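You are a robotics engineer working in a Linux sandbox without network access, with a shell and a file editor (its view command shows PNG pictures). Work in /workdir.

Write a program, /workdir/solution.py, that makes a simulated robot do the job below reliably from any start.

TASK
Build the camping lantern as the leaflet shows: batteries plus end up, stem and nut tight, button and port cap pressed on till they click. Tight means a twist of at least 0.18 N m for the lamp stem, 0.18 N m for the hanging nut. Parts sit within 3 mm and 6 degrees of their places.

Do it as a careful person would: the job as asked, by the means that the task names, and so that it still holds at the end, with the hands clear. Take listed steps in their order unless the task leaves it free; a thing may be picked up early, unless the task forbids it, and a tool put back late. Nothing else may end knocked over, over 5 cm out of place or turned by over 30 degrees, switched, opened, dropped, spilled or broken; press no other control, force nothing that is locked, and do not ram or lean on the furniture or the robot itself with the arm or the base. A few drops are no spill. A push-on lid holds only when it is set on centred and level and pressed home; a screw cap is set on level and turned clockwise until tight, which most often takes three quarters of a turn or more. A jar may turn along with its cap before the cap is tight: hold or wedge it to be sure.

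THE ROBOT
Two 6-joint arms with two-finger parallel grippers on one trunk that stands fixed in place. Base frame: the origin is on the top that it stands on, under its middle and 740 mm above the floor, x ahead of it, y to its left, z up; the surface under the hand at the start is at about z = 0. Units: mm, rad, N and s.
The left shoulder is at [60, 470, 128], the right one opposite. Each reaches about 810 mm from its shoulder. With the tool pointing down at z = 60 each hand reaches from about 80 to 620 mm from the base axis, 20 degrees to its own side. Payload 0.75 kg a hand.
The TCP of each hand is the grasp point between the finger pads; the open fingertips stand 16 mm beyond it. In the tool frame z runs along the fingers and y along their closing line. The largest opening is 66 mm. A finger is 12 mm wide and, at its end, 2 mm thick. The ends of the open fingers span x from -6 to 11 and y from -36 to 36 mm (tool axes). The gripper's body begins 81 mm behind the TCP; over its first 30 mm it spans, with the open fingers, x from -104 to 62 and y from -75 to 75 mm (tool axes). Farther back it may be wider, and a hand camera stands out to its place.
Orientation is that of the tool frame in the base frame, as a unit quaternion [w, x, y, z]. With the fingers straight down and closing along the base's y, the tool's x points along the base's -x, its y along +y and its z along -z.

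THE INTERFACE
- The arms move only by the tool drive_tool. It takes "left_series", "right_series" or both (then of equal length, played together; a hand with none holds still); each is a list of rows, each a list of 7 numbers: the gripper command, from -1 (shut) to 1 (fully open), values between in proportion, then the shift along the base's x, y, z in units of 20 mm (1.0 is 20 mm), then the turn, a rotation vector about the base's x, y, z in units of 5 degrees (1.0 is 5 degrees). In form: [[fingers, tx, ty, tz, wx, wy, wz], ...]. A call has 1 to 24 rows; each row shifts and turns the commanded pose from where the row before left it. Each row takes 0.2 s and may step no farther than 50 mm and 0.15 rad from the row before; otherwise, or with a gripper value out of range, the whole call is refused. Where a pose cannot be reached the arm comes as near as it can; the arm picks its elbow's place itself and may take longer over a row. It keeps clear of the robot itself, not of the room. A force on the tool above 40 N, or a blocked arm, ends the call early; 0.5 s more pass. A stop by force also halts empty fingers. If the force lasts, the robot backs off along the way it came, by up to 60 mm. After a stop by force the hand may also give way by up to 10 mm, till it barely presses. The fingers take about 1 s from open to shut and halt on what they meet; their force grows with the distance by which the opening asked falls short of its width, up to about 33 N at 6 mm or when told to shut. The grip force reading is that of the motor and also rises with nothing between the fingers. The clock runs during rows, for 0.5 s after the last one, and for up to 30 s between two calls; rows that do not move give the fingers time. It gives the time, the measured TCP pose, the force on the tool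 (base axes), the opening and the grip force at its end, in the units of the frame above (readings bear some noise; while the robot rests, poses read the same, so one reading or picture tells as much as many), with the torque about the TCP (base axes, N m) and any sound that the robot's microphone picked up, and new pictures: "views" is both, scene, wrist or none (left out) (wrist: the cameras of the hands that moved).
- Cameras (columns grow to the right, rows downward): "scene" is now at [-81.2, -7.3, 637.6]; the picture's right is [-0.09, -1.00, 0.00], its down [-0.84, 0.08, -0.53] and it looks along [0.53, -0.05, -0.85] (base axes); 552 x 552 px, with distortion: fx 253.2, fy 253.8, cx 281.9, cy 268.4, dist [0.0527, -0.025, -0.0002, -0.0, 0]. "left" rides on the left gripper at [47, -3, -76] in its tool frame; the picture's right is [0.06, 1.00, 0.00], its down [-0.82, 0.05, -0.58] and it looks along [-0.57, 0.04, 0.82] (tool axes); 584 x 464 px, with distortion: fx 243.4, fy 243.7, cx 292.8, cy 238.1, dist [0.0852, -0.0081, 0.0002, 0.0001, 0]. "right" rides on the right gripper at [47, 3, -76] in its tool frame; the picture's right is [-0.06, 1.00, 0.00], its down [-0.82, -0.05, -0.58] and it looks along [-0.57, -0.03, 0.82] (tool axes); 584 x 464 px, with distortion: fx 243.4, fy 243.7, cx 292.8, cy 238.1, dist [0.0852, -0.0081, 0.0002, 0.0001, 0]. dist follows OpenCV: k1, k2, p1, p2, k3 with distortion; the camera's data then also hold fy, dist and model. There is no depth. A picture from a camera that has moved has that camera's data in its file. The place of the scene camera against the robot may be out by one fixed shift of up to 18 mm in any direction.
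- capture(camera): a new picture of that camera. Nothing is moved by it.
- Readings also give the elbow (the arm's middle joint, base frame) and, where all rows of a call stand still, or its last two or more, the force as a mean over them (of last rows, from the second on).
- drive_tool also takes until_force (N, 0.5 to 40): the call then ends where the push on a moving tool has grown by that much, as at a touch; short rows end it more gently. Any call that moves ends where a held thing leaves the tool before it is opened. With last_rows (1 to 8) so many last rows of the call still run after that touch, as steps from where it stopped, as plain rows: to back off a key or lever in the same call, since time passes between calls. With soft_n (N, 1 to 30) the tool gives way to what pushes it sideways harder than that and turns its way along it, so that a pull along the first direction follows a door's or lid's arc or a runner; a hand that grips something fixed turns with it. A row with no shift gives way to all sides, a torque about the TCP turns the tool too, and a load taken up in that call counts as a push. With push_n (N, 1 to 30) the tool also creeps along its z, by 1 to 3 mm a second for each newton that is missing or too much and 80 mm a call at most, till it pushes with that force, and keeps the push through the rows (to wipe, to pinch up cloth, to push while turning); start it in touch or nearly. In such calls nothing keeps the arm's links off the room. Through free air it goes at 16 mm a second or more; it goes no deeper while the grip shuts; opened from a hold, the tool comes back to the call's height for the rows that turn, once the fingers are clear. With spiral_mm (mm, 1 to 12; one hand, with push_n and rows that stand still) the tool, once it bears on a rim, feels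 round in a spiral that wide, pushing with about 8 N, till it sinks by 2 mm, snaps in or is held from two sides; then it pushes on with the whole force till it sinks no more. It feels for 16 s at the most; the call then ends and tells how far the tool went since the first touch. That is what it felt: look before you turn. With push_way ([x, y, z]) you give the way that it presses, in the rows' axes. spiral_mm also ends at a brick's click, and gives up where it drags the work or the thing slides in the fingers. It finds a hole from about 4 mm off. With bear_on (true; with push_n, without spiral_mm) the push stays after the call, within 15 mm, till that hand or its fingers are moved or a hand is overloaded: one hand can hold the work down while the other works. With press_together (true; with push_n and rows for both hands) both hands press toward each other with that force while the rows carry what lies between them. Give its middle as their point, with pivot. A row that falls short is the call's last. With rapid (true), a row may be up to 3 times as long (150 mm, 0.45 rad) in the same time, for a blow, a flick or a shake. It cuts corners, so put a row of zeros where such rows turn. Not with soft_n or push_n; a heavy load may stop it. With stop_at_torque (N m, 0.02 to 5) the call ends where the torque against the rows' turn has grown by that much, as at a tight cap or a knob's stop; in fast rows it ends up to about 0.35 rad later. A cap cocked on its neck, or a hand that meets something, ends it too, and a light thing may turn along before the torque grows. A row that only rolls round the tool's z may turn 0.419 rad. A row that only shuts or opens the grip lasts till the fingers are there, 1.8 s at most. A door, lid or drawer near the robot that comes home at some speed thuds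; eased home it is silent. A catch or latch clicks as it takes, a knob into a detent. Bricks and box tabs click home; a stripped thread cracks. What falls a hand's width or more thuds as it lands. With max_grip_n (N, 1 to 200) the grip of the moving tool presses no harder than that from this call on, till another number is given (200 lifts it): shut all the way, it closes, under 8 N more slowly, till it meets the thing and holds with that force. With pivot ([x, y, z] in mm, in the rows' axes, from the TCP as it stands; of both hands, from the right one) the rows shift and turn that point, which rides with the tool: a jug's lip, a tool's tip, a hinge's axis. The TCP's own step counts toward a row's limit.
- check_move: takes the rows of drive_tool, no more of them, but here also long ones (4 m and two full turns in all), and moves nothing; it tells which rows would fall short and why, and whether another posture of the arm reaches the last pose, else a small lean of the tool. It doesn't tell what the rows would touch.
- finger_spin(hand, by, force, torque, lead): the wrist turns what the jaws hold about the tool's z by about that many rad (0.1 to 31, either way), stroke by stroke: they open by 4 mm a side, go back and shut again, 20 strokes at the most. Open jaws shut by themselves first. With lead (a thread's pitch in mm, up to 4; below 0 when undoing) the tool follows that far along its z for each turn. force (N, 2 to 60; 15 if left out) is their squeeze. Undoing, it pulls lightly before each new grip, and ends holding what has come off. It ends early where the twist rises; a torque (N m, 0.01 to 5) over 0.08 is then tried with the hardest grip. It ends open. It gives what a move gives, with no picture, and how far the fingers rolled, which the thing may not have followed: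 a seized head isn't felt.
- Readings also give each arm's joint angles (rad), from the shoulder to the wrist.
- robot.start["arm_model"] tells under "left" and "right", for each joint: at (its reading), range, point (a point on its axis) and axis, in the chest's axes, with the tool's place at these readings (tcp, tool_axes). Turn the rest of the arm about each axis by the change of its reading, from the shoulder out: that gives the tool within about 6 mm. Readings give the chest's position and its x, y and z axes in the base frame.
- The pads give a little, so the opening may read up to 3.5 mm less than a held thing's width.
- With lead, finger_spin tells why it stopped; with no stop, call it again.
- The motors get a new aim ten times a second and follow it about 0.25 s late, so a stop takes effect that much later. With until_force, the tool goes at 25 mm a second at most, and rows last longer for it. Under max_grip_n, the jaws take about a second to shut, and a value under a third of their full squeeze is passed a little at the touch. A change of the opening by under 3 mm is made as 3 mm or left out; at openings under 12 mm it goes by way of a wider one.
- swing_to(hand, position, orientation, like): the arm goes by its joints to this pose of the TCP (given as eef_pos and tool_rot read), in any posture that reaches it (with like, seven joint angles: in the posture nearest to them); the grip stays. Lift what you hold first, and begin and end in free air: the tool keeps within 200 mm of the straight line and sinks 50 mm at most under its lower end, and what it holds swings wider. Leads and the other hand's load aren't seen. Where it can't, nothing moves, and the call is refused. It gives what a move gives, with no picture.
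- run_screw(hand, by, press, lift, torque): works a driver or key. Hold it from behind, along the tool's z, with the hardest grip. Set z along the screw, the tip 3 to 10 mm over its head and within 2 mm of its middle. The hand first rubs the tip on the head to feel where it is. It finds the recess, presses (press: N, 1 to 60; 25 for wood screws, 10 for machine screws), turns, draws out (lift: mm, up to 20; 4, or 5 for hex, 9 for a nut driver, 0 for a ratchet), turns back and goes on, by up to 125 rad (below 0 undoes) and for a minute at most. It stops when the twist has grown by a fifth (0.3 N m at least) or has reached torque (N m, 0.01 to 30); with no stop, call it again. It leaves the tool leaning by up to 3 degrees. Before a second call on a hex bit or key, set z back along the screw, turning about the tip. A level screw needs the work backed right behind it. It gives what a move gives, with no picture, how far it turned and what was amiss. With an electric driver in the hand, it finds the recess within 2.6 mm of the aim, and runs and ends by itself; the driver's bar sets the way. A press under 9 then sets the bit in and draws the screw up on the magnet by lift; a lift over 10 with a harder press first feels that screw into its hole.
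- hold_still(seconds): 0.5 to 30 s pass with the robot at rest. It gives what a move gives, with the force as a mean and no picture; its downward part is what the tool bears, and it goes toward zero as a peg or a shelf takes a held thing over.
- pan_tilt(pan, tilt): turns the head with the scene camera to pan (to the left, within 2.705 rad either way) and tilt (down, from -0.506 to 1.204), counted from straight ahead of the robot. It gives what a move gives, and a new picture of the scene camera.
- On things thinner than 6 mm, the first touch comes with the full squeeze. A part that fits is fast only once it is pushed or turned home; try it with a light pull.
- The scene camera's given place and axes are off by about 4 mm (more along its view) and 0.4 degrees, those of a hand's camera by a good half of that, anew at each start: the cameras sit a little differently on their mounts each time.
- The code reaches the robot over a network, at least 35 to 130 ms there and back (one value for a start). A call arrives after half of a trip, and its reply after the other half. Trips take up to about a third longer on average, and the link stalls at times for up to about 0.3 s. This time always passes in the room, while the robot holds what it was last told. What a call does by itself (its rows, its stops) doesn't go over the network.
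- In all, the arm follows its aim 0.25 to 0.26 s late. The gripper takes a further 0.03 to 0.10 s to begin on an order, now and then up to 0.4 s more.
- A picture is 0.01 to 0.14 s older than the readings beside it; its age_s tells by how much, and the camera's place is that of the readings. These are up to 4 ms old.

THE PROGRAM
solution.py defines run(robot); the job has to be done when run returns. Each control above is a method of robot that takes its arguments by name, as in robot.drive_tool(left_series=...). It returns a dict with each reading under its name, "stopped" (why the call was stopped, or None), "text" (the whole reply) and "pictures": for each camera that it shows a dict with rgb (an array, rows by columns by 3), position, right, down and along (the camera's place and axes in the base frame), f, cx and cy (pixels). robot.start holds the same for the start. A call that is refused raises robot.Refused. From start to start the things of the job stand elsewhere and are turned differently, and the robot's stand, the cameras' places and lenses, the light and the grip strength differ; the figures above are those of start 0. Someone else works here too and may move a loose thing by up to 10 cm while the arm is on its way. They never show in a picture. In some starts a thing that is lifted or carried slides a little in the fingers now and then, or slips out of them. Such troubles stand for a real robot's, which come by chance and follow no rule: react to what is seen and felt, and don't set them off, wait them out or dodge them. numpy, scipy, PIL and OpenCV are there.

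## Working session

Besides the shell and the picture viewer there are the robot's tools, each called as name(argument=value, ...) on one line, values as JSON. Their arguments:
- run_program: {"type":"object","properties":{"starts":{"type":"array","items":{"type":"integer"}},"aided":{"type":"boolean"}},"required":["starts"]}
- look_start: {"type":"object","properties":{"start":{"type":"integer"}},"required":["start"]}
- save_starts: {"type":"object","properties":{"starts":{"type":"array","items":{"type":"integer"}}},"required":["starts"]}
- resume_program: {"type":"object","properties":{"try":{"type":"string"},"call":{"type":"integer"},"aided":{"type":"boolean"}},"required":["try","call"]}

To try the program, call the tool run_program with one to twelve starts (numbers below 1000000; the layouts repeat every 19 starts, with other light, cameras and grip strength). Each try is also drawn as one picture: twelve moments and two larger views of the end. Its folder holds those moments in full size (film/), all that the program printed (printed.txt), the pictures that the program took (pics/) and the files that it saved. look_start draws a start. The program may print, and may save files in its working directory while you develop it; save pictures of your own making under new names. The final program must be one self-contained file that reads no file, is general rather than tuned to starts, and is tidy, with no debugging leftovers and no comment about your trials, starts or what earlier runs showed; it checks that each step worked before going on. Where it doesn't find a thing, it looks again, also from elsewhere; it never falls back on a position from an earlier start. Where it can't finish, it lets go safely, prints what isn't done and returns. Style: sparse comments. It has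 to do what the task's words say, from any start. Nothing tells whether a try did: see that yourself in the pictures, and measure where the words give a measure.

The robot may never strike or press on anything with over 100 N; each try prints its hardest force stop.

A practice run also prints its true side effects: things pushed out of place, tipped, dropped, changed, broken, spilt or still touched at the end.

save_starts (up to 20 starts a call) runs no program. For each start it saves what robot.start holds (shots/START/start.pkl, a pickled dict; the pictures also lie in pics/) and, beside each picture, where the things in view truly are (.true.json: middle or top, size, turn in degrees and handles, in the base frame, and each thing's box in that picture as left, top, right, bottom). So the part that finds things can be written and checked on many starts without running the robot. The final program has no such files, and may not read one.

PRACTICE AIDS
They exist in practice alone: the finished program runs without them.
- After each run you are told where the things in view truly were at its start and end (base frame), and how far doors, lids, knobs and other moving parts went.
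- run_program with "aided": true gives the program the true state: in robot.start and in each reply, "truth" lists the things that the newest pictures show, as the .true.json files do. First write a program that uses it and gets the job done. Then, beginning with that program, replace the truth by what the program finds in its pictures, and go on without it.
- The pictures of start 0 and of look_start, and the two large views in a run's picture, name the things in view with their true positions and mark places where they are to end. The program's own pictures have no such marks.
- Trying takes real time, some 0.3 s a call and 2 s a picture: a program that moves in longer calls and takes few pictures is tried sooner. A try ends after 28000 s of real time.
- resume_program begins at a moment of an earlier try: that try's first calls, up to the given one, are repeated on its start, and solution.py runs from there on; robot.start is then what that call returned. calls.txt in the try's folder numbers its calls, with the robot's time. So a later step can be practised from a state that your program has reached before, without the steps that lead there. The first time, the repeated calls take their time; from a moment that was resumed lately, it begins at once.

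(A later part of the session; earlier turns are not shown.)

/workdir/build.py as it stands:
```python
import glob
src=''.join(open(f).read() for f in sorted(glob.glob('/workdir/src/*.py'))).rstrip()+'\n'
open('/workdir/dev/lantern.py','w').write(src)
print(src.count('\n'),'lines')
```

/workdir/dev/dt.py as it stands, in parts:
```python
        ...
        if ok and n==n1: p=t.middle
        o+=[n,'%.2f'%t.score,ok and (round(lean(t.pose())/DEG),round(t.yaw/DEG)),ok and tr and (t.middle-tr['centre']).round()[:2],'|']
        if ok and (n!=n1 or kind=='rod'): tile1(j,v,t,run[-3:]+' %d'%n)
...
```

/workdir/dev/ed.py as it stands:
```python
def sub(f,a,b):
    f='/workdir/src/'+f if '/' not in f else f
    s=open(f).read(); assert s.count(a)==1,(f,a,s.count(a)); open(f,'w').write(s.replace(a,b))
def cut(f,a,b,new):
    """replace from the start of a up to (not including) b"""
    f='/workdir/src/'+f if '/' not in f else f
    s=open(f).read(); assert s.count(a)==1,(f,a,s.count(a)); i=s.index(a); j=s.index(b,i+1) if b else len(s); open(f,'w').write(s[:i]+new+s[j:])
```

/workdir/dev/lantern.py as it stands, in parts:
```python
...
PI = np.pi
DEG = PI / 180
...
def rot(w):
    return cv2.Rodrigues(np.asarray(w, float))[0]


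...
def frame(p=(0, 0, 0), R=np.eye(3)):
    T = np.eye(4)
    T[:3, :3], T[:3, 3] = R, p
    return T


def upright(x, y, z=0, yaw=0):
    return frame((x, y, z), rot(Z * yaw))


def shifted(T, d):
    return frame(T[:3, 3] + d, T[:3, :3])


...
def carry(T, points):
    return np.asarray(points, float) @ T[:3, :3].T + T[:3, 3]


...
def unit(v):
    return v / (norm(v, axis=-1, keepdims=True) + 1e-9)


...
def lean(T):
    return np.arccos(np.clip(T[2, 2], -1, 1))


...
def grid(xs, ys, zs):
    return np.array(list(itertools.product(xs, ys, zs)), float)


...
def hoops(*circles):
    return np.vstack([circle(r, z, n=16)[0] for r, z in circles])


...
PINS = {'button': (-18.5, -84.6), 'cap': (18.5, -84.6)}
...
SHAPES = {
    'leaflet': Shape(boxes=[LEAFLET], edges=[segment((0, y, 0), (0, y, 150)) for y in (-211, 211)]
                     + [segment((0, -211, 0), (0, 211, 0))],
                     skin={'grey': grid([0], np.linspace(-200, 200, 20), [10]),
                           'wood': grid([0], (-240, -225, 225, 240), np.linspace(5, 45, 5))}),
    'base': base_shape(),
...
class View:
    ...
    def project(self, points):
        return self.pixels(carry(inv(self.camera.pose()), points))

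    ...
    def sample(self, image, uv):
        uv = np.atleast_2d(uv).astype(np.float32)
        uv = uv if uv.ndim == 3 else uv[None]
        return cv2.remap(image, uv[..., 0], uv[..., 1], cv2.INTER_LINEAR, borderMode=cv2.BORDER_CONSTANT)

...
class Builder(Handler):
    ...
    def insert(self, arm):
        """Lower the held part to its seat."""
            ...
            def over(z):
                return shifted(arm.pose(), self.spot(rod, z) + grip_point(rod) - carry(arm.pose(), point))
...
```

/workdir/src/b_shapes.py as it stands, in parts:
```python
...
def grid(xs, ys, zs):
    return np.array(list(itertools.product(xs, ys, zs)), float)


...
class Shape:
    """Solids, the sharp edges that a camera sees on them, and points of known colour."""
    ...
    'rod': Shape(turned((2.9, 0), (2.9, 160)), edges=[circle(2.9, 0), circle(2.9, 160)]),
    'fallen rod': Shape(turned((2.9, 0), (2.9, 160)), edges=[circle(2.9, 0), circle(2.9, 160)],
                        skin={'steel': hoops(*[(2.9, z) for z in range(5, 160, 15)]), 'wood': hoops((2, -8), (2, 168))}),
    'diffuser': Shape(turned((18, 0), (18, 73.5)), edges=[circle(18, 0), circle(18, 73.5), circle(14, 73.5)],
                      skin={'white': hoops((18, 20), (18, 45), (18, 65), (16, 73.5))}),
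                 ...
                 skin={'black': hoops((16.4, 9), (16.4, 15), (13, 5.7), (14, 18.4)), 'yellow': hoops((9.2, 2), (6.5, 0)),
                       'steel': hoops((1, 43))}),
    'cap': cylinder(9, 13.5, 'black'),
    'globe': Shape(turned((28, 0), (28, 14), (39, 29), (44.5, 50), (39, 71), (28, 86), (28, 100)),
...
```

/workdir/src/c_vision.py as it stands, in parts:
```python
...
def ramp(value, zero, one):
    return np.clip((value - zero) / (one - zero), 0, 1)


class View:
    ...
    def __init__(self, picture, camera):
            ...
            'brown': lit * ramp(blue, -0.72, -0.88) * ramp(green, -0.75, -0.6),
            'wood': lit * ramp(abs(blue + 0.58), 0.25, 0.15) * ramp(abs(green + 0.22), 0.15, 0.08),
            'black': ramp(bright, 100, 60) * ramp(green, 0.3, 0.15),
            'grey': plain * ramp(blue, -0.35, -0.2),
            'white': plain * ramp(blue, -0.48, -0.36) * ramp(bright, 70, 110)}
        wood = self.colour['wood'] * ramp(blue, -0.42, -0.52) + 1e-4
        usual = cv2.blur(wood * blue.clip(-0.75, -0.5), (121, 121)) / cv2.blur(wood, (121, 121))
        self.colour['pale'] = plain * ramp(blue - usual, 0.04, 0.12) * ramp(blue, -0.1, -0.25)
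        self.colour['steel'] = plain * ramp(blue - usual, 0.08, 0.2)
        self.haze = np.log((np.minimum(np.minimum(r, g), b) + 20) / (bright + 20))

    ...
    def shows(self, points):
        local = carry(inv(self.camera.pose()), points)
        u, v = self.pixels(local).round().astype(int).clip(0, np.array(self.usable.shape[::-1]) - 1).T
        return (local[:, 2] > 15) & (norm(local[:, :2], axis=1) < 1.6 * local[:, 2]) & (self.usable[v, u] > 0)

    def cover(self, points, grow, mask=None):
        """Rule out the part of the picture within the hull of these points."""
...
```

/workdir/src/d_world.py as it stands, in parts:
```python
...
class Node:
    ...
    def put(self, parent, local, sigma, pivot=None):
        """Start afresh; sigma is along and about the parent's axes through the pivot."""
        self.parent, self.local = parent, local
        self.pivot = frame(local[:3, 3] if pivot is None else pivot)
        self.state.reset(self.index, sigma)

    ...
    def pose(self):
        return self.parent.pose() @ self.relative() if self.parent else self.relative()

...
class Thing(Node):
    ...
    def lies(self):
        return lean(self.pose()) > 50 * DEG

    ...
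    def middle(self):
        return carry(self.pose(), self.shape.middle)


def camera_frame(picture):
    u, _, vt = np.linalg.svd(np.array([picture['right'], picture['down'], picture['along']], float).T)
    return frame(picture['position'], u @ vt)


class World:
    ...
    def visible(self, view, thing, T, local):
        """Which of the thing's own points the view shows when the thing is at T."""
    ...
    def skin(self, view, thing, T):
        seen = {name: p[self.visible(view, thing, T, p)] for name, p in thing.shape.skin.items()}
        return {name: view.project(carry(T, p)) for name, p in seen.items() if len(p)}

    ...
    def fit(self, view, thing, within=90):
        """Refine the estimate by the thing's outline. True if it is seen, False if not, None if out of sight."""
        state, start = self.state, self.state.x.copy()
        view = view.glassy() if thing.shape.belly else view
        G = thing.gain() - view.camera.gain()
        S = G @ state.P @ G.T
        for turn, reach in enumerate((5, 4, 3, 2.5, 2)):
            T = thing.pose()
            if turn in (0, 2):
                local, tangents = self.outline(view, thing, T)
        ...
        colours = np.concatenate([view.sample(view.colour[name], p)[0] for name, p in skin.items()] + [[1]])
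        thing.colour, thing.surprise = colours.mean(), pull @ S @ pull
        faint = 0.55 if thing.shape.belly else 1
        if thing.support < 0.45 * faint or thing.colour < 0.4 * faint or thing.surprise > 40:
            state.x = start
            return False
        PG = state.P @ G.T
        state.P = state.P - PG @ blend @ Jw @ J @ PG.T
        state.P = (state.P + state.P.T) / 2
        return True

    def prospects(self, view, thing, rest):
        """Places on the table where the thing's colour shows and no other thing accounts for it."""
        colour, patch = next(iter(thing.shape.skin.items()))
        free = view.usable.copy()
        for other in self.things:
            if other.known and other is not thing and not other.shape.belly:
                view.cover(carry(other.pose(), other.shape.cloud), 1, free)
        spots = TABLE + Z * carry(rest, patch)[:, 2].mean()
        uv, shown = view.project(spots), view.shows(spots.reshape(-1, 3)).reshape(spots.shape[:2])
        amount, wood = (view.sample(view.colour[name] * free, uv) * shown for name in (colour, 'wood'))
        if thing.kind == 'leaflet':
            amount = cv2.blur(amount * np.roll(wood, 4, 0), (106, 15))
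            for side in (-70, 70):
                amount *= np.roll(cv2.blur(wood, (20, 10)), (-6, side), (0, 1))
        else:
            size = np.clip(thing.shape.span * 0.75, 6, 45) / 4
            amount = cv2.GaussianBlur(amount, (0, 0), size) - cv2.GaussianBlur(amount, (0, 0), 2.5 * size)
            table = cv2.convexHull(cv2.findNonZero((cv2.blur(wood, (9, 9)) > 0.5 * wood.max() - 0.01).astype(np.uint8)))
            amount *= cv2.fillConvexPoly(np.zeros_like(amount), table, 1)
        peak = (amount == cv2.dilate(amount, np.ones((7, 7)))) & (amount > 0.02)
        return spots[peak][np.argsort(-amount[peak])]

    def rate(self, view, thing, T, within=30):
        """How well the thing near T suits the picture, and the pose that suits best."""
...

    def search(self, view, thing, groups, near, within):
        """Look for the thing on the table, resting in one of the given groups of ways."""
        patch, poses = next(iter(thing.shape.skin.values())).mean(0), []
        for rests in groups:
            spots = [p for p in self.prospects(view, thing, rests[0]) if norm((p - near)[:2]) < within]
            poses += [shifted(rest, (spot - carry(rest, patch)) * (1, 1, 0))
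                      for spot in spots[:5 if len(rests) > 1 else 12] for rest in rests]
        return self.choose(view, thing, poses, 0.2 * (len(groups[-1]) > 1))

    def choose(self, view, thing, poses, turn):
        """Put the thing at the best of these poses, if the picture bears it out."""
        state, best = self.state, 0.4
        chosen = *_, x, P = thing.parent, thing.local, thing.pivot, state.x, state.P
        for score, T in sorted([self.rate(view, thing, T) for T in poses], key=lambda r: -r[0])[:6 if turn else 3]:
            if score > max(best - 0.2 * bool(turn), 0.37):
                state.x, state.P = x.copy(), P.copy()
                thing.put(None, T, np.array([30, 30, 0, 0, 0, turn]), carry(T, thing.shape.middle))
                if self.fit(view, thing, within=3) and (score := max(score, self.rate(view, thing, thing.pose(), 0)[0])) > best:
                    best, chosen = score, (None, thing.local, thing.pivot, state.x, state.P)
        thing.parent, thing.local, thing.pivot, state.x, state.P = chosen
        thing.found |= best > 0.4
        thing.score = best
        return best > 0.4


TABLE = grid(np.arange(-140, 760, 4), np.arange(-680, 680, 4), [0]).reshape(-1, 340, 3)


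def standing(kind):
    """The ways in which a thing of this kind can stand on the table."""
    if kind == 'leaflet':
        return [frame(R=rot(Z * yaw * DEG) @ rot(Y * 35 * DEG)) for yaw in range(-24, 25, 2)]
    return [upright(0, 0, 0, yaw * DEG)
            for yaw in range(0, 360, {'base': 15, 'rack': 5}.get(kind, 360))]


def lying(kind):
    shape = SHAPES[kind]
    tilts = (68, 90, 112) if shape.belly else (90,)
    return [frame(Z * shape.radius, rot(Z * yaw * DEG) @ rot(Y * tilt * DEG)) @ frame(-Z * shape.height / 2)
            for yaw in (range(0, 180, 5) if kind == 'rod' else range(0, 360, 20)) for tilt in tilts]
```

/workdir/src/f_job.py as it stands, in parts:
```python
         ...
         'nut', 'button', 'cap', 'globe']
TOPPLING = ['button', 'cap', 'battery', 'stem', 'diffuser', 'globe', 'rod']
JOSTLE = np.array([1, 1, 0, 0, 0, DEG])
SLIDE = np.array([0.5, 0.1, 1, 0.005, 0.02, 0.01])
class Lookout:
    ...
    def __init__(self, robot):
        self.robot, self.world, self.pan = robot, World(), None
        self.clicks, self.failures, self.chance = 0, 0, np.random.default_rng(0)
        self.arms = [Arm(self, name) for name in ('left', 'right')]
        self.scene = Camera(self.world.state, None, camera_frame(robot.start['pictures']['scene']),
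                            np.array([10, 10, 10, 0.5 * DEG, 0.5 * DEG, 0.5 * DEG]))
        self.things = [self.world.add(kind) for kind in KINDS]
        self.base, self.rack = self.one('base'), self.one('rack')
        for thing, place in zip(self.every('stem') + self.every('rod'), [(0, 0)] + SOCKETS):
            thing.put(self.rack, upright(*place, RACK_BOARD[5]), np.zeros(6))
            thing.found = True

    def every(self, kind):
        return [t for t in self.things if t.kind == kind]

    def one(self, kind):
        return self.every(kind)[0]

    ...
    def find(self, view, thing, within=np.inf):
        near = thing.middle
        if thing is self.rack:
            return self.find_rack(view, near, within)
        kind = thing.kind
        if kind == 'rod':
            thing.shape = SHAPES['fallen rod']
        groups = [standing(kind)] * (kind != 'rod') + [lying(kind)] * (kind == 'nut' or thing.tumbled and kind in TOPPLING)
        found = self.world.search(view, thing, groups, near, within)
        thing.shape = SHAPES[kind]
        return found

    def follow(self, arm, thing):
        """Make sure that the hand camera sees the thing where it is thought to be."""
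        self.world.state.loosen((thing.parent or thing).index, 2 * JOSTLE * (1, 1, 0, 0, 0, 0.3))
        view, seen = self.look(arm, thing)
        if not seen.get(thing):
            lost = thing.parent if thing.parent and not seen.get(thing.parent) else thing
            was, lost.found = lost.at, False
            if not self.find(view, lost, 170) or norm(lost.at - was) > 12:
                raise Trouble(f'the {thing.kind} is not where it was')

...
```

View /workdir/v/z.png

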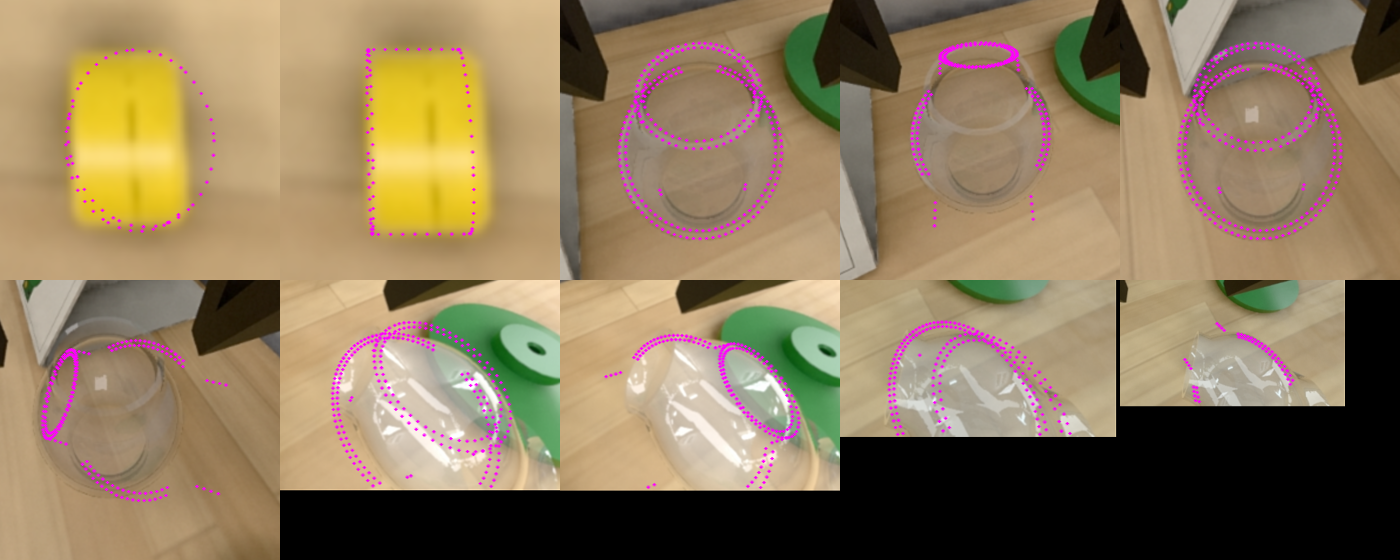

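```bash
cd /workdir/dev; cat > /tmp/e.py <<'E'
import sys; sys.path.insert(0,'/workdir/dev')
from ed import *
cut('d_world.py',"    def search(","TABLE = grid(",'''    def search(self, view, thing, groups, near, within):
        """Look for the thing on the table, resting in one of the given groups of ways."""
        patch, rated = next(iter(thing.shape.skin.values())).mean(0), []
        for rests in groups:
            spots = [near] * (within < 100) + [p for p in self.prospects(view, thing, rests[0]) if norm((p - near)[:2]) < within]
            poses = [shifted(rest, (spot - carry(rest, patch)) * (1, 1, 0))
                     for spot in spots[:5 if len(rests) > 1 else 12] for rest in rests]
            rated += sorted([self.rate(view, thing, T) for T in poses], key=lambda r: -r[0])[:6 if len(rests) > 1 else 3]
        return self.choose(view, thing, rated, len(groups[-1]) > 1)

    def choose(self, view, thing, rated, turns):
        """Put the thing at the best of these rated poses, if the picture bears it out."""
        state, best = self.state, 0
        chosen = *_, x, P = thing.parent, thing.local, thing.pivot, state.x, state.P
        for score, T in rated:
            if score > 0.37:
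                state.x, state.P = x.copy(), P.copy()
                thing.put(None, T, np.array([30, 30, 0, 0, 0, 0.2 * turns]), carry(T, thing.shape.middle))
                support = self.fit(view, thing, within=3)
                if support and (score := max(score, self.rate(view, thing, thing.pose(), 0)[0])) > 0.4:
                    if (merit := score + 0.5 * support * turns) > best:
                        best, chosen = merit, (None, thing.local, thing.pivot, state.x, state.P)
        thing.parent, thing.local, thing.pivot, state.x, state.P = chosen
        thing.found |= best > 0
        thing.score = best
        return best > 0


''')
sub('d_world.py','True if it is seen, False if not, None if out of sight.','Returns how much of it is seen, False, or None if out of sight.')
sub('d_world.py',"        state.P = (state.P + state.P.T) / 2\n        return True","        state.P = (state.P + state.P.T) / 2\n        return thing.support")
sub('d_world.py',"""        return carry(self.pose(), self.shape.middle)
""","""        return carry(self.pose(), self.shape.middle)

    @property
    def swapped(self):
        \"\"\"The pose with foot and top changed over.\"\"\"
        return self.pose() @ frame(Z * self.shape.height, rot(X * PI))
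""")
sub('d_world.py',"    def prospects(",'''    def wrong_way_round(self, view, thing):
        """Whether the mark of a thing's foot (a battery's band, a cap's hole) shows at its top; None if unclear."""
        def mean(image, points):
            points = points[self.visible(view, thing, thing.pose(), points)]
            return view.sample(image, view.project(carry(thing.pose(), points))).mean() if len(points) > 3 else np.nan
        if thing.kind == 'battery':
            difference = mean(view.colour['blue'], hoops((13, 9.2))) - mean(view.colour['blue'], hoops((13, 38.8)))
            return difference > 0 if abs(difference) > 0.25 else None
        if thing.kind not in PINS:
            return False
        facing = thing.pose()[:3, 2] @ unit(view.camera.at - thing.middle)
        inner, outer = (mean(view.rgb, hoops((r, thing.shape.height * (facing > 0)))) for r in (1.5, 6.7))
        return (inner < 0.72 * outer) == (facing > 0) if abs(facing) > 0.4 else None

    def prospects(''')
sub('f_job.py',"(kind == 'nut' or thing.tumbled and kind in TOPPLING)","(kind in TOPPLING and (thing.tumbled or thing.lies))")
sub('f_job.py',"        thing.shape = SHAPES[kind]\n        return found","        thing.shape, thing.tumbled = SHAPES[kind], thing.tumbled or thing.lies\n        return found")
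sub('f_job.py',"'globe', 'rod']\n","'globe', 'rod', 'nut']\n")
sub('f_job.py',"            thing.found = True\n\n    def every","            thing.found = True\n        self.one('nut').tumbled = True\n\n    def every")
sub('/workdir/dev/dt.py',"ok and tr and (t.middle-tr['centre']).round()[:2],","ok and j.world.wrong_way_round(v,t),")
E
python /tmp/e.py; cd ..; python build.py; cd dev; python dt.py button cap battery globe nut diffuser; python dt.py rod stem
```

```text
1751 lines
100 button None 42 1.25 (0, -1) False | 45 1.42 (0, 12) False | 47 1.42 (0, -3) False |
100 cap None 73 1.28 (0, 0) True | 76 1.35 (0, 0) False | 78 1.35 (0, -1) False |
100 battery (90, 6.0) 99 1.11 (90, 92) False | 103 1.11 (90, 95) False |
100 battery (90, 109.0) 126 1.17 (90, 18) False |
100 battery (90, -7.0) 153 1.08 (90, -98) False | 156 1.14 (90, 83) None | 158 1.16 (90, 83) False |
100 battery (90, -67.0) 180 1.08 (90, -157) False | 183 0.93 (90, -158) False |
100 diffuser (0, -171.0) 260 1.31 (0, 0) False | 263 1.41 (0, 0) False | 265 1.43 (0, 0) False |
101 button None 43 1.22 (0, 0) True | 46 1.30 (0, 10) True | 48 1.37 (0, -10) True |
101 cap None 68 1.28 (90, 47) None | 70 1.38 (0, 0) True | 72 1.28 (0, 0) True |
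101 battery (90, 33.0) 94 1.22 (90, 124) False | 97 1.28 (90, 123) False | 99 1.28 (90, 123) False |
101 battery (90, 115.0) 119 1.06 (90, 26) None | 121 1.17 (90, -154) False |
101 battery (90, -78.0) 146 1.17 (90, 14) False | 151 0.87 (90, 178) None |
101 battery (90, 98.0) 172 1.08 (90, -172) False | 175 0.97 (90, -172) False | 177 1.13 (90, -172) False |
101 diffuser (90, 45.0) 255 1.26 (90, -43) False |
101 globe (90, -45.0) 276 0.93 (90, -129) False | 278 0.78 (68, -168) False |
101 nut None 465 0.89 (90, 115) False | 467 1.03 (90, 119) False | 469 1.00 (90, 119) False |
102 button None 38 1.30 (0, 0) False | 40 1.36 (0, 7) False | 42 1.37 (0, -7) False |
102 cap None 61 1.18 (90, 146) True | 63 1.00 (90, -9) None |
102 battery (90, 156.0) 85 1.16 (90, 68) False | 89 1.20 (90, 66) False |
102 battery (90, -60.0) 108 1.08 (90, 32) False | 110 1.11 (90, 31) False | 112 1.09 (90, 31) False |
102 battery (90, -127.0) 133 1.10 (90, -36) False | 136 1.05 (90, -35) False | 138 0.98 (90, -36) False |
102 battery (90, -91.0) 164 1.07 (90, -179) None |
102 diffuser (90, 153.0) 241 1.27 (90, 62) False | 243 1.24 (90, 64) False | 245 1.29 (90, -116) False |
102 globe (0, 171.0) 264 0.80 (0, 0) False | 266 0.75 (0, -6) False | 268 0.00 False False |
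102 nut None 440 1.18 (0, 0) False | 442 1.02 (0, 0) False |
103 button None 48 1.12 (90, -90) None | 51 1.05 (90, 96) None | 53 0.94 (0, 0) False |
103 battery (90, -105.0) 83 1.21 (90, -15) False | 86 1.01 (90, -15) False |
103 battery (90, -87.0) 108 1.04 (90, 3) True | 112 1.31 (90, -177) False |
103 battery (90, 5.0) 133 1.16 (90, -89) False | 138 1.01 (90, -85) False |
103 battery (90, -40.0) 158 1.08 (90, 50) False | 162 1.09 (90, 51) False |
103 diffuser (90, -164.0) 223 1.18 (90, -76) False | 226 1.15 (90, -74) False | 228 1.25 (90, -74) False |
103 globe (112, -34.0) 250 0.98 (112, -146) False | 252 0.00 False False |
103 nut None 419 0.98 (0, 0) False | 422 0.00 False False | 424 0.79 (0, 7) False |
100 rod (93, -66.0) 321 0.70 (90, 85) False |
100 rod (2, -106.0) 347 0.68 (90, 85) False |
100 rod (93, 98.0) 372 0.69 (90, 85) False |
100 rod (2, -107.0) 395 0.69 (90, 85) False |
101 stem (0, -91.0) 224 0.00 False False | 227 0.00 False False | 229 0.00 False False |
101 rod (3, -98.0) 299 0.70 (90, 83) False | 301 0.68 (90, 145) False |
101 rod (0, -103.0) 394 0.70 (90, 124) False | 396 0.66 (90, 117) False | 398 0.00 False False |
102 stem (0, -110.0) 217 1.20 (0, 0) False | 219 0.00 False False | 221 1.13 (0, -8) False |
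102 rod (3, -113.0) 288 0.00 False False | 290 0.71 (90, 3) False | 292 0.00 False False |
102 rod (0, -101.0) 367 0.64 (90, 87) False |
103 rod (3, -94.0) 274 0.84 (90, 59) False | 276 0.76 (90, 36) False |
103 rod (0, -93.0) 298 0.83 (90, 59) False | 300 0.75 (90, 29) False |
103 rod (0, -89.0) 322 0.85 (90, 59) False | 324 0.00 False False |
103 rod (0, -81.0) 346 0.85 (90, 59) False |
```

View /workdir/v/z.png

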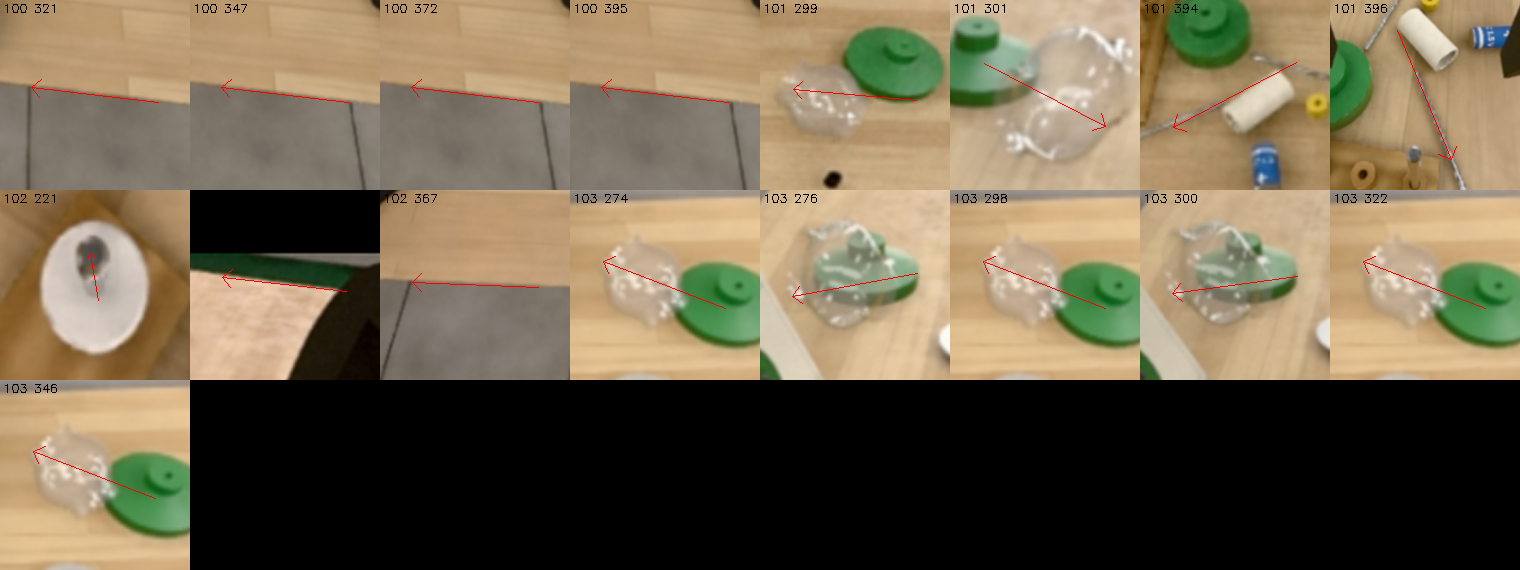

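```bash
cd /workdir/dev; cat > /tmp/e.py <<'E'
import sys; sys.path.insert(0,'/workdir/dev')
from ed import *
cut('b_shapes.py',"    'fallen rod'","    'diffuser': Shape(","")
sub('d_world.py',"    def choose(",'''    def search_rod(self, view, rod, near):
        """A fallen rod shows as a streak of steel with wood on both sides."""
        best, chosen, steps = 0.25, None, np.arange(-300, 300, 2)
        for yaw in np.arange(0, 180, 3) * DEG:
            spots = carry(upright(*near[:2], 3, yaw), grid(steps, steps, [0])).reshape(len(steps), -1, 3)
            steel, wood = (view.sample(view.colour[name] * view.usable, view.project(spots)) for name in ('steel', 'wood'))
            wood *= 1 - steel
            streak = cv2.blur(steel * np.roll(wood, 4, 1) * np.roll(wood, -4, 1), (2, 80))
            if streak.max() > best:
                best, chosen = streak.max(), frame(spots[streak == streak.max()][0], rot(Z * yaw) @ rot(Y * PI / 2))
        if chosen is not None:
            rod.put(None, chosen @ frame(-80 * Z), np.array([4, 4, 2, 0.02, 0.02, 0.04]), chosen[:3, 3])
            rod.found = bool(self.fit(view, rod, within=3))
        return rod.found

    def choose(''')
sub('d_world.py',"for yaw in (range(0, 180, 5) if kind == 'rod' else range(0, 360, 20)) for","for yaw in range(0, 360, 20) for")
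sub('b_shapes.py',"    return np.array(list(itertools.product(xs, ys, zs)), float)","    return np.stack(np.meshgrid(xs, ys, zs, indexing='ij'), -1).reshape(-1, 3).astype(float)")
cut('f_job.py',"        kind = thing.kind\n","    def follow(",'''        kind = thing.kind
        groups = [standing(kind)] + [lying(kind)] * (kind in TOPPLING and (thing.tumbled or thing.lies))
        found = self.world.search_rod(view, thing, near) if kind == 'rod' else self.world.search(view, thing, groups, near, within)
        thing.tumbled |= thing.lies
        return found

''')
sub('d_world.py',"        return lean(self.pose()) > 50 * DEG","        return bool(lean(self.pose()) > 50 * DEG)")
E
python /tmp/e.py; cd ..; python build.py; cd dev; time python dt.py rod
```

```text
1762 linesTraceback (most recent call last):
  File "/workdir/dev/dt.py", line 16, in <module>
    o+=[n,'%.2f'%t.score,ok and (round(lean(t.pose())/DEG),round(t.yaw/DEG)),ok and j.world.wrong_way_round(v,t),'|']
                 ^^^^^^^
AttributeError: 'Thing' object has no attribute 'score'

real	0m1.236s
user	0m2.188s
sys	0m0.040s
```

View /workdir/v/z.png

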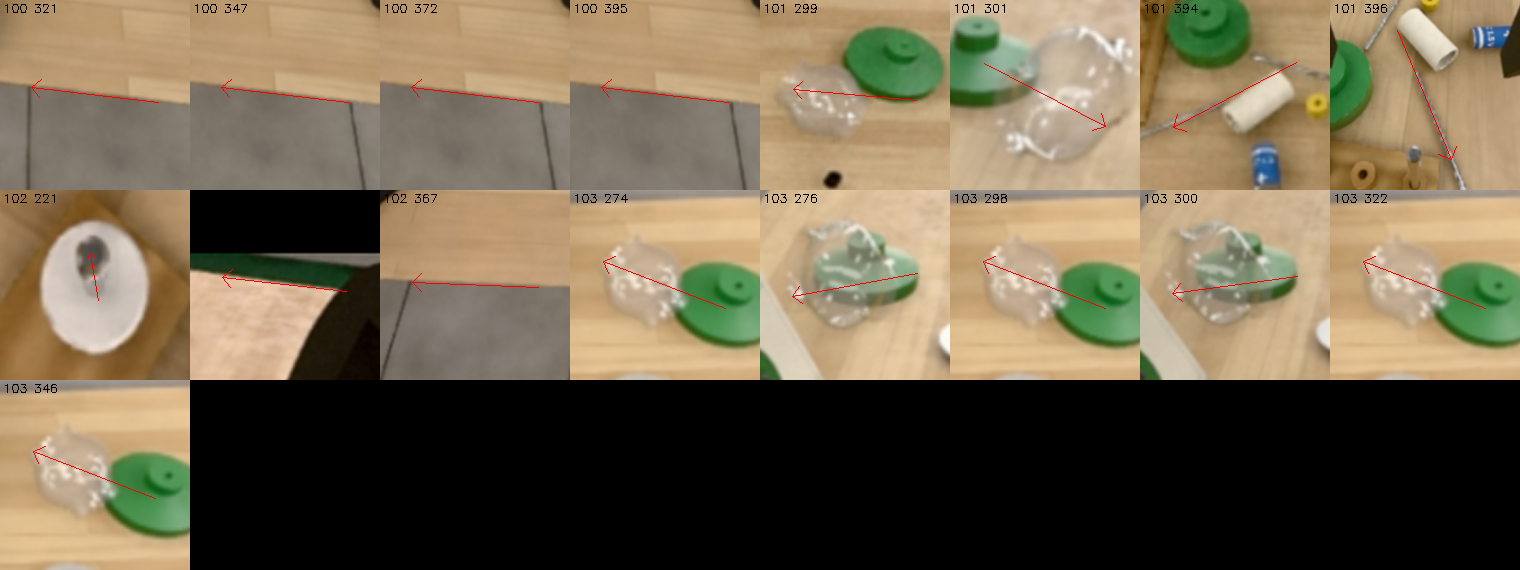

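```bash
cd /workdir/dev; python - <<'E'
from ed import *
sub('d_world.py',"        return rod.found\n","        rod.score = best\n        return rod.found\n")
sub('d_world.py',"best, chosen, steps = 0.25,","best, chosen, steps = 0.1,")
E
cd ..; python build.py; cd dev; time python dt.py rod
```

```text
1763 lines
100 rod (93, -66.0) 321 0.38 False False | 324 0.24 False False | 326 0.34 (90, 18) False |
100 rod (2, -106.0) 347 0.59 (90, 89) False | 351 0.29 False False |
100 rod (93, 98.0) 372 0.36 (90, 79) False | 376 0.22 False False |
100 rod (2, -107.0) 395 0.33 False False | 397 0.10 False False | 399 0.16 False False |
101 rod (3, -98.0) 299 0.40 False False | 301 0.15 False False | 303 0.13 (90, 2) False |
101 rod (0, -103.0) 394 0.74 (90, 116) False | 396 0.91 (90, 116) False | 398 0.76 (90, 71) False |
102 rod (3, -113.0) 288 0.21 (90, 34) False | 290 0.15 False False | 292 0.17 False False |
102 rod (0, -101.0) 367 0.53 (90, 79) False | 369 0.30 False False |
103 rod (3, -94.0) 274 0.21 False False | 276 0.20 False False | 278 0.22 False False |
103 rod (0, -93.0) 298 0.28 False False | 300 0.25 False False | 302 0.23 False False |
103 rod (0, -89.0) 322 0.28 False False | 324 0.16 False False | 326 0.35 False False |
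103 rod (0, -81.0) 346 0.24 False False | 348 0.10 False False | 350 0.18 False False |
real	0m27.532s
user	0m53.693s
sys	0m0.096s
```

View /workdir/v/z.png

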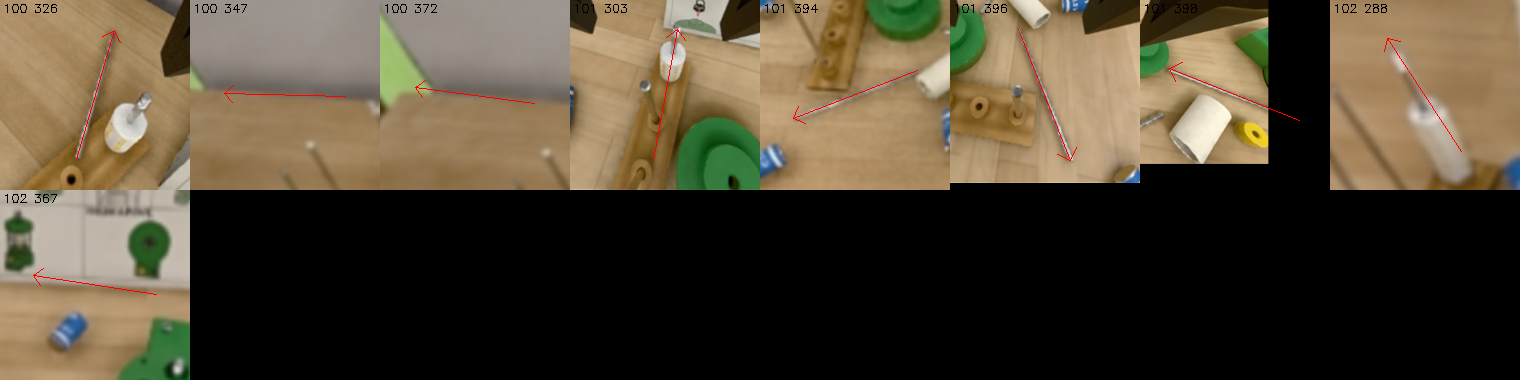

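```bash
cd /workdir/dev; python - <<'E'
from ed import *
cut('d_world.py','        """A fallen rod shows',"            if streak.max() > best",'''        """A fallen rod shows as a streak that is greyer than both its sides."""
        best, chosen, steps, free = 0.1, None, np.arange(-300, 300, 2), self.unexplained(view, rod)
        for yaw in np.arange(0, 180, 3) * DEG:
            spots = carry(upright(*near[:2], 3, yaw), grid(steps, steps, [0])).reshape(len(steps), -1, 3)
            uv = view.project(spots)
            haze = view.sample(view.haze, uv)
            ridge = ramp(haze - np.maximum(np.roll(haze, 4, 1), np.roll(haze, -4, 1)), 0.06, 0.2)
            streak = cv2.blur(ridge * view.sample(free, uv), (2, 80))
''')
cut('d_world.py',"        free = view.usable.copy()\n","        spots = TABLE","        free = self.unexplained(view, thing)\n")
sub('d_world.py',"    def prospects(",'''    def unexplained(self, view, thing):
        """The part of the picture that no other thing accounts for."""
        free = view.usable.copy()
        for other in self.things:
            if other.known and other is not thing and not other.shape.belly:
                view.cover(carry(other.pose(), other.shape.cloud), 1, free)
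        return free

    def prospects(''')
sub('d_world.py',"colour shows and no other thing accounts for it.","colour shows.")
sub('c_vision.py',"        self.colour['steel'] = plain * ramp(blue - usual, 0.08, 0.2)\n","")
sub('b_shapes.py',""",
                       'steel': hoops((1, 43))}),""","}),")
E
cd ..; python build.py; cd dev; python dt.py nut; python dt.py rod; cat lay.py
```

```text
1767 lines
101 nut None 465 1.02 (90, 115) False | 467 1.15 (90, 119) False | 469 1.11 (90, 119) False |
102 nut None 440 1.15 (0, 0) False | 442 1.03 (0, 0) False |
103 nut None 419 1.02 (90, 107) False | 422 0.00 False False | 424 0.95 (0, 7) False |
100 rod (93, -66.0) 321 0.40 (90, 46) False |
100 rod (2, -106.0) 347 0.68 (90, 89) False | 351 0.77 (90, 18) False |
100 rod (93, 98.0) 372 0.66 (90, 78) False | 376 1.00 (90, 62) False |
100 rod (2, -107.0) 395 0.45 False False | 397 0.28 False False | 399 0.40 False False |
101 rod (3, -98.0) 299 0.73 False False | 301 0.46 False False | 303 0.16 False False |
101 rod (0, -103.0) 394 0.75 (90, 116) False | 396 0.99 (90, 116) False | 398 0.73 False False |
102 rod (3, -113.0) 288 0.83 (90, 85) False | 292 0.33 False False |
102 rod (0, -101.0) 367 0.44 False False | 369 0.41 False False | 371 0.22 False False |
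103 rod (3, -94.0) 274 0.54 False False | 276 0.27 False False | 278 0.25 False False |
103 rod (0, -93.0) 298 0.42 False False | 300 0.39 (90, 168) False | 302 0.26 False False |
103 rod (0, -89.0) 322 0.28 False False | 324 0.31 False False | 326 0.27 False False |
103 rod (0, -81.0) 346 0.39 False False | 348 0.23 False False | 350 0.53 False False |
"""layout(s): the job after the first survey"""
from devjob import *
def layout(s):
    f=f'/tmp/lay{s}.pkl'
    if not os.path.exists(f):
        if s<10:
            from surv import setup
            j,v=setup(f'007_start{s}'); j.__class__=Dev
            for t in j.things: t.known or j.find(v,t)
        else: j=pickle.load(open(sorted(glob.glob(f'/workdir/runs/03[56]_start{s}/mark*.pkl'))[-1],'rb'))
        pickle.dump(j,open(f,'wb'))
    j=pickle.load(open(f,'rb')); j.__class__=Top; j.failures=0; j.chance=np.random.default_rng(0)
    for t in j.things: t.shape=SHAPES[t.kind]
    return j
def plan_view(j,extra=(),sc=.33):
    im=np.full((int(700*sc),int(1250*sc),3),255,np.uint8); P=lambda p:np.c_[(625-p[:,1])*sc,(660-p[:,0])*sc].astype(np.int32)
    cols=dict(base=(0,150,0),hood=(0,200,100),cover=(0,200,100),battery=(255,0,0),seal=(0,0,255),button=(0,200,255),cap=(0,0,0),nut=(150,0,150),rack=(0,80,150))
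    for f in FIXTURES: cv2.fillConvexPoly(im,cv2.convexHull(P(f)),(200,200,200))
    for t in j.things:
        if t.known: cv2.fillConvexPoly(im,cv2.convexHull(P(carry(t.pose(),t.shape.cloud))),cols.get(t.kind,(140,140,140)))
    for T in extra: cv2.polylines(im,[cv2.convexHull(P(carry(T,j.base.shape.cloud)))],True,(0,0,255))
    im[-1]=0; im[:,-1]=0
    return im
if __name__=='__main__':
    ims=[]
    for s in range(19):
        j=layout(s); im=plan_view(j); cv2.putText(im,'%d %d %d'%(s,*[norm((j.base.at-a.shoulder)[:2]) for a in j.arms]),(4,16),0,.5,(0,0,0)); ims.append(im)
    tile(ims,4)
```

```bash
cd /workdir/dev; python - <<'E'
from ed import *
sub('d_world.py',"            ridge = ramp(haze - np.maximum(np.roll(haze, 4, 1), np.roll(haze, -4, 1)), 0.06, 0.2)\n","""            sides = np.maximum(np.roll(haze, 4, 1), np.roll(haze, -4, 1))
            ridge = ramp(haze - sides, 0.08, 0.22) * ramp(sides, -0.3, -0.42)
""")
E
cd ..; python build.py; cd dev; python dt.py rod
```

```text
1768 lines
100 rod (93, -66.0) 321 0.38 (90, 46) False |
100 rod (2, -106.0) 347 0.47 (90, 89) False | 351 0.77 (90, 18) False |
100 rod (93, 98.0) 372 0.41 (90, 79) False | 376 1.00 (90, 62) False |
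100 rod (2, -107.0) 395 0.29 False False | 397 0.27 False False | 399 0.39 False False |
101 rod (3, -98.0) 299 0.45 False False | 301 0.44 False False | 303 0.16 False False |
101 rod (0, -103.0) 394 0.66 (90, 116) False | 396 0.99 (90, 116) False | 398 0.72 False False |
102 rod (3, -113.0) 288 0.61 (90, 85) False | 292 0.30 False False |
102 rod (0, -101.0) 367 0.38 False False | 369 0.36 False False | 371 0.20 False False |
103 rod (3, -94.0) 274 0.49 False False | 276 0.25 False False | 278 0.24 False False |
103 rod (0, -93.0) 298 0.37 False False | 300 0.37 (90, 168) False | 302 0.25 False False |
103 rod (0, -89.0) 322 0.25 False False | 324 0.27 False False | 326 0.24 False False |
103 rod (0, -81.0) 346 0.37 False False | 348 0.20 False False | 350 0.51 False False |
```

View /workdir/v/z.png

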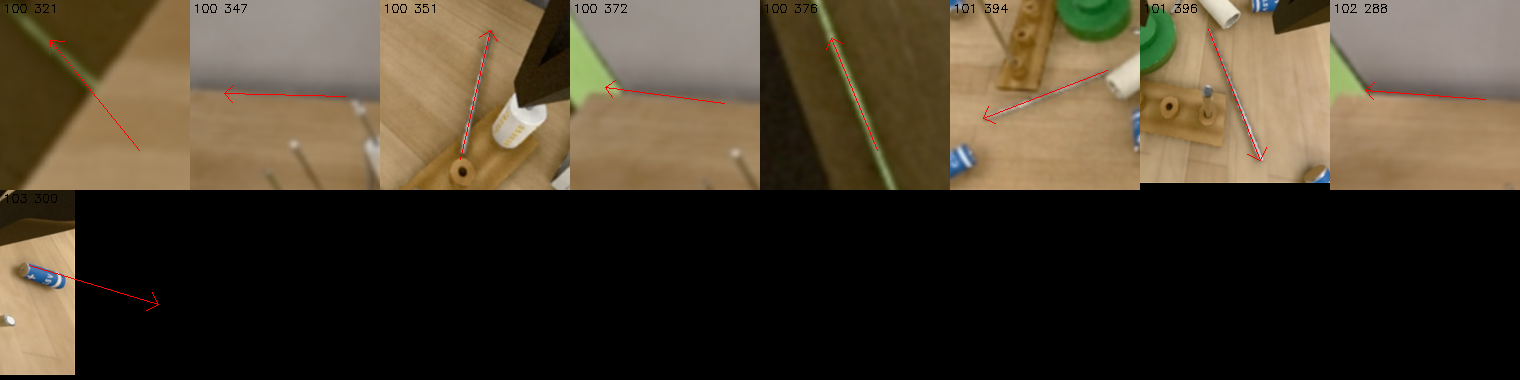

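```bash
cd /workdir/dev; python - <<'E'
from ed import *
cut('d_world.py',"            sides = np.maximum(np.roll(haze","            if streak.max() > best",'''            ridge = ramp(haze - cv2.dilate(haze, np.uint8([[1, 0, 0, 0, 0, 0, 0, 0, 1]])), 0.08, 0.22)
            on_table = cv2.blur(view.sample(view.colour['wood'] * (view.haze < -0.4) * (view.feature[..., 0] > 70), uv), (31, 31))
            streak = cv2.blur(ridge * view.sample(free, uv) * (on_table > 0.35), (2, 80), borderType=cv2.BORDER_CONSTANT)
''')
sub('d_world.py',"best, chosen, steps, free = 0.1,","best, chosen, steps, free = 0.4,")
E
cd ..; python build.py; cd dev; python dt.py rod | grep -v "^.*False False | [0-9]* 0.40 False False | [0-9]* 0.40 False False"
```

```text
1768 lines
100 rod (93, -66.0) 321 0.40 False False | 324 0.72 (90, 18) False | 326 0.80 (90, 18) False |
100 rod (2, -106.0) 347 0.53 (90, 89) False | 351 0.77 (90, 18) False |
100 rod (93, 98.0) 372 0.40 False False | 374 0.40 False False | 376 0.72 (90, 18) False |
101 rod (0, -103.0) 394 0.66 (90, 116) False | 396 0.99 (90, 116) False | 398 0.72 False False |
102 rod (3, -113.0) 288 0.68 (90, 85) False | 292 0.40 False False |
103 rod (3, -94.0) 274 0.63 (90, 88) False | 278 0.40 False False |
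```

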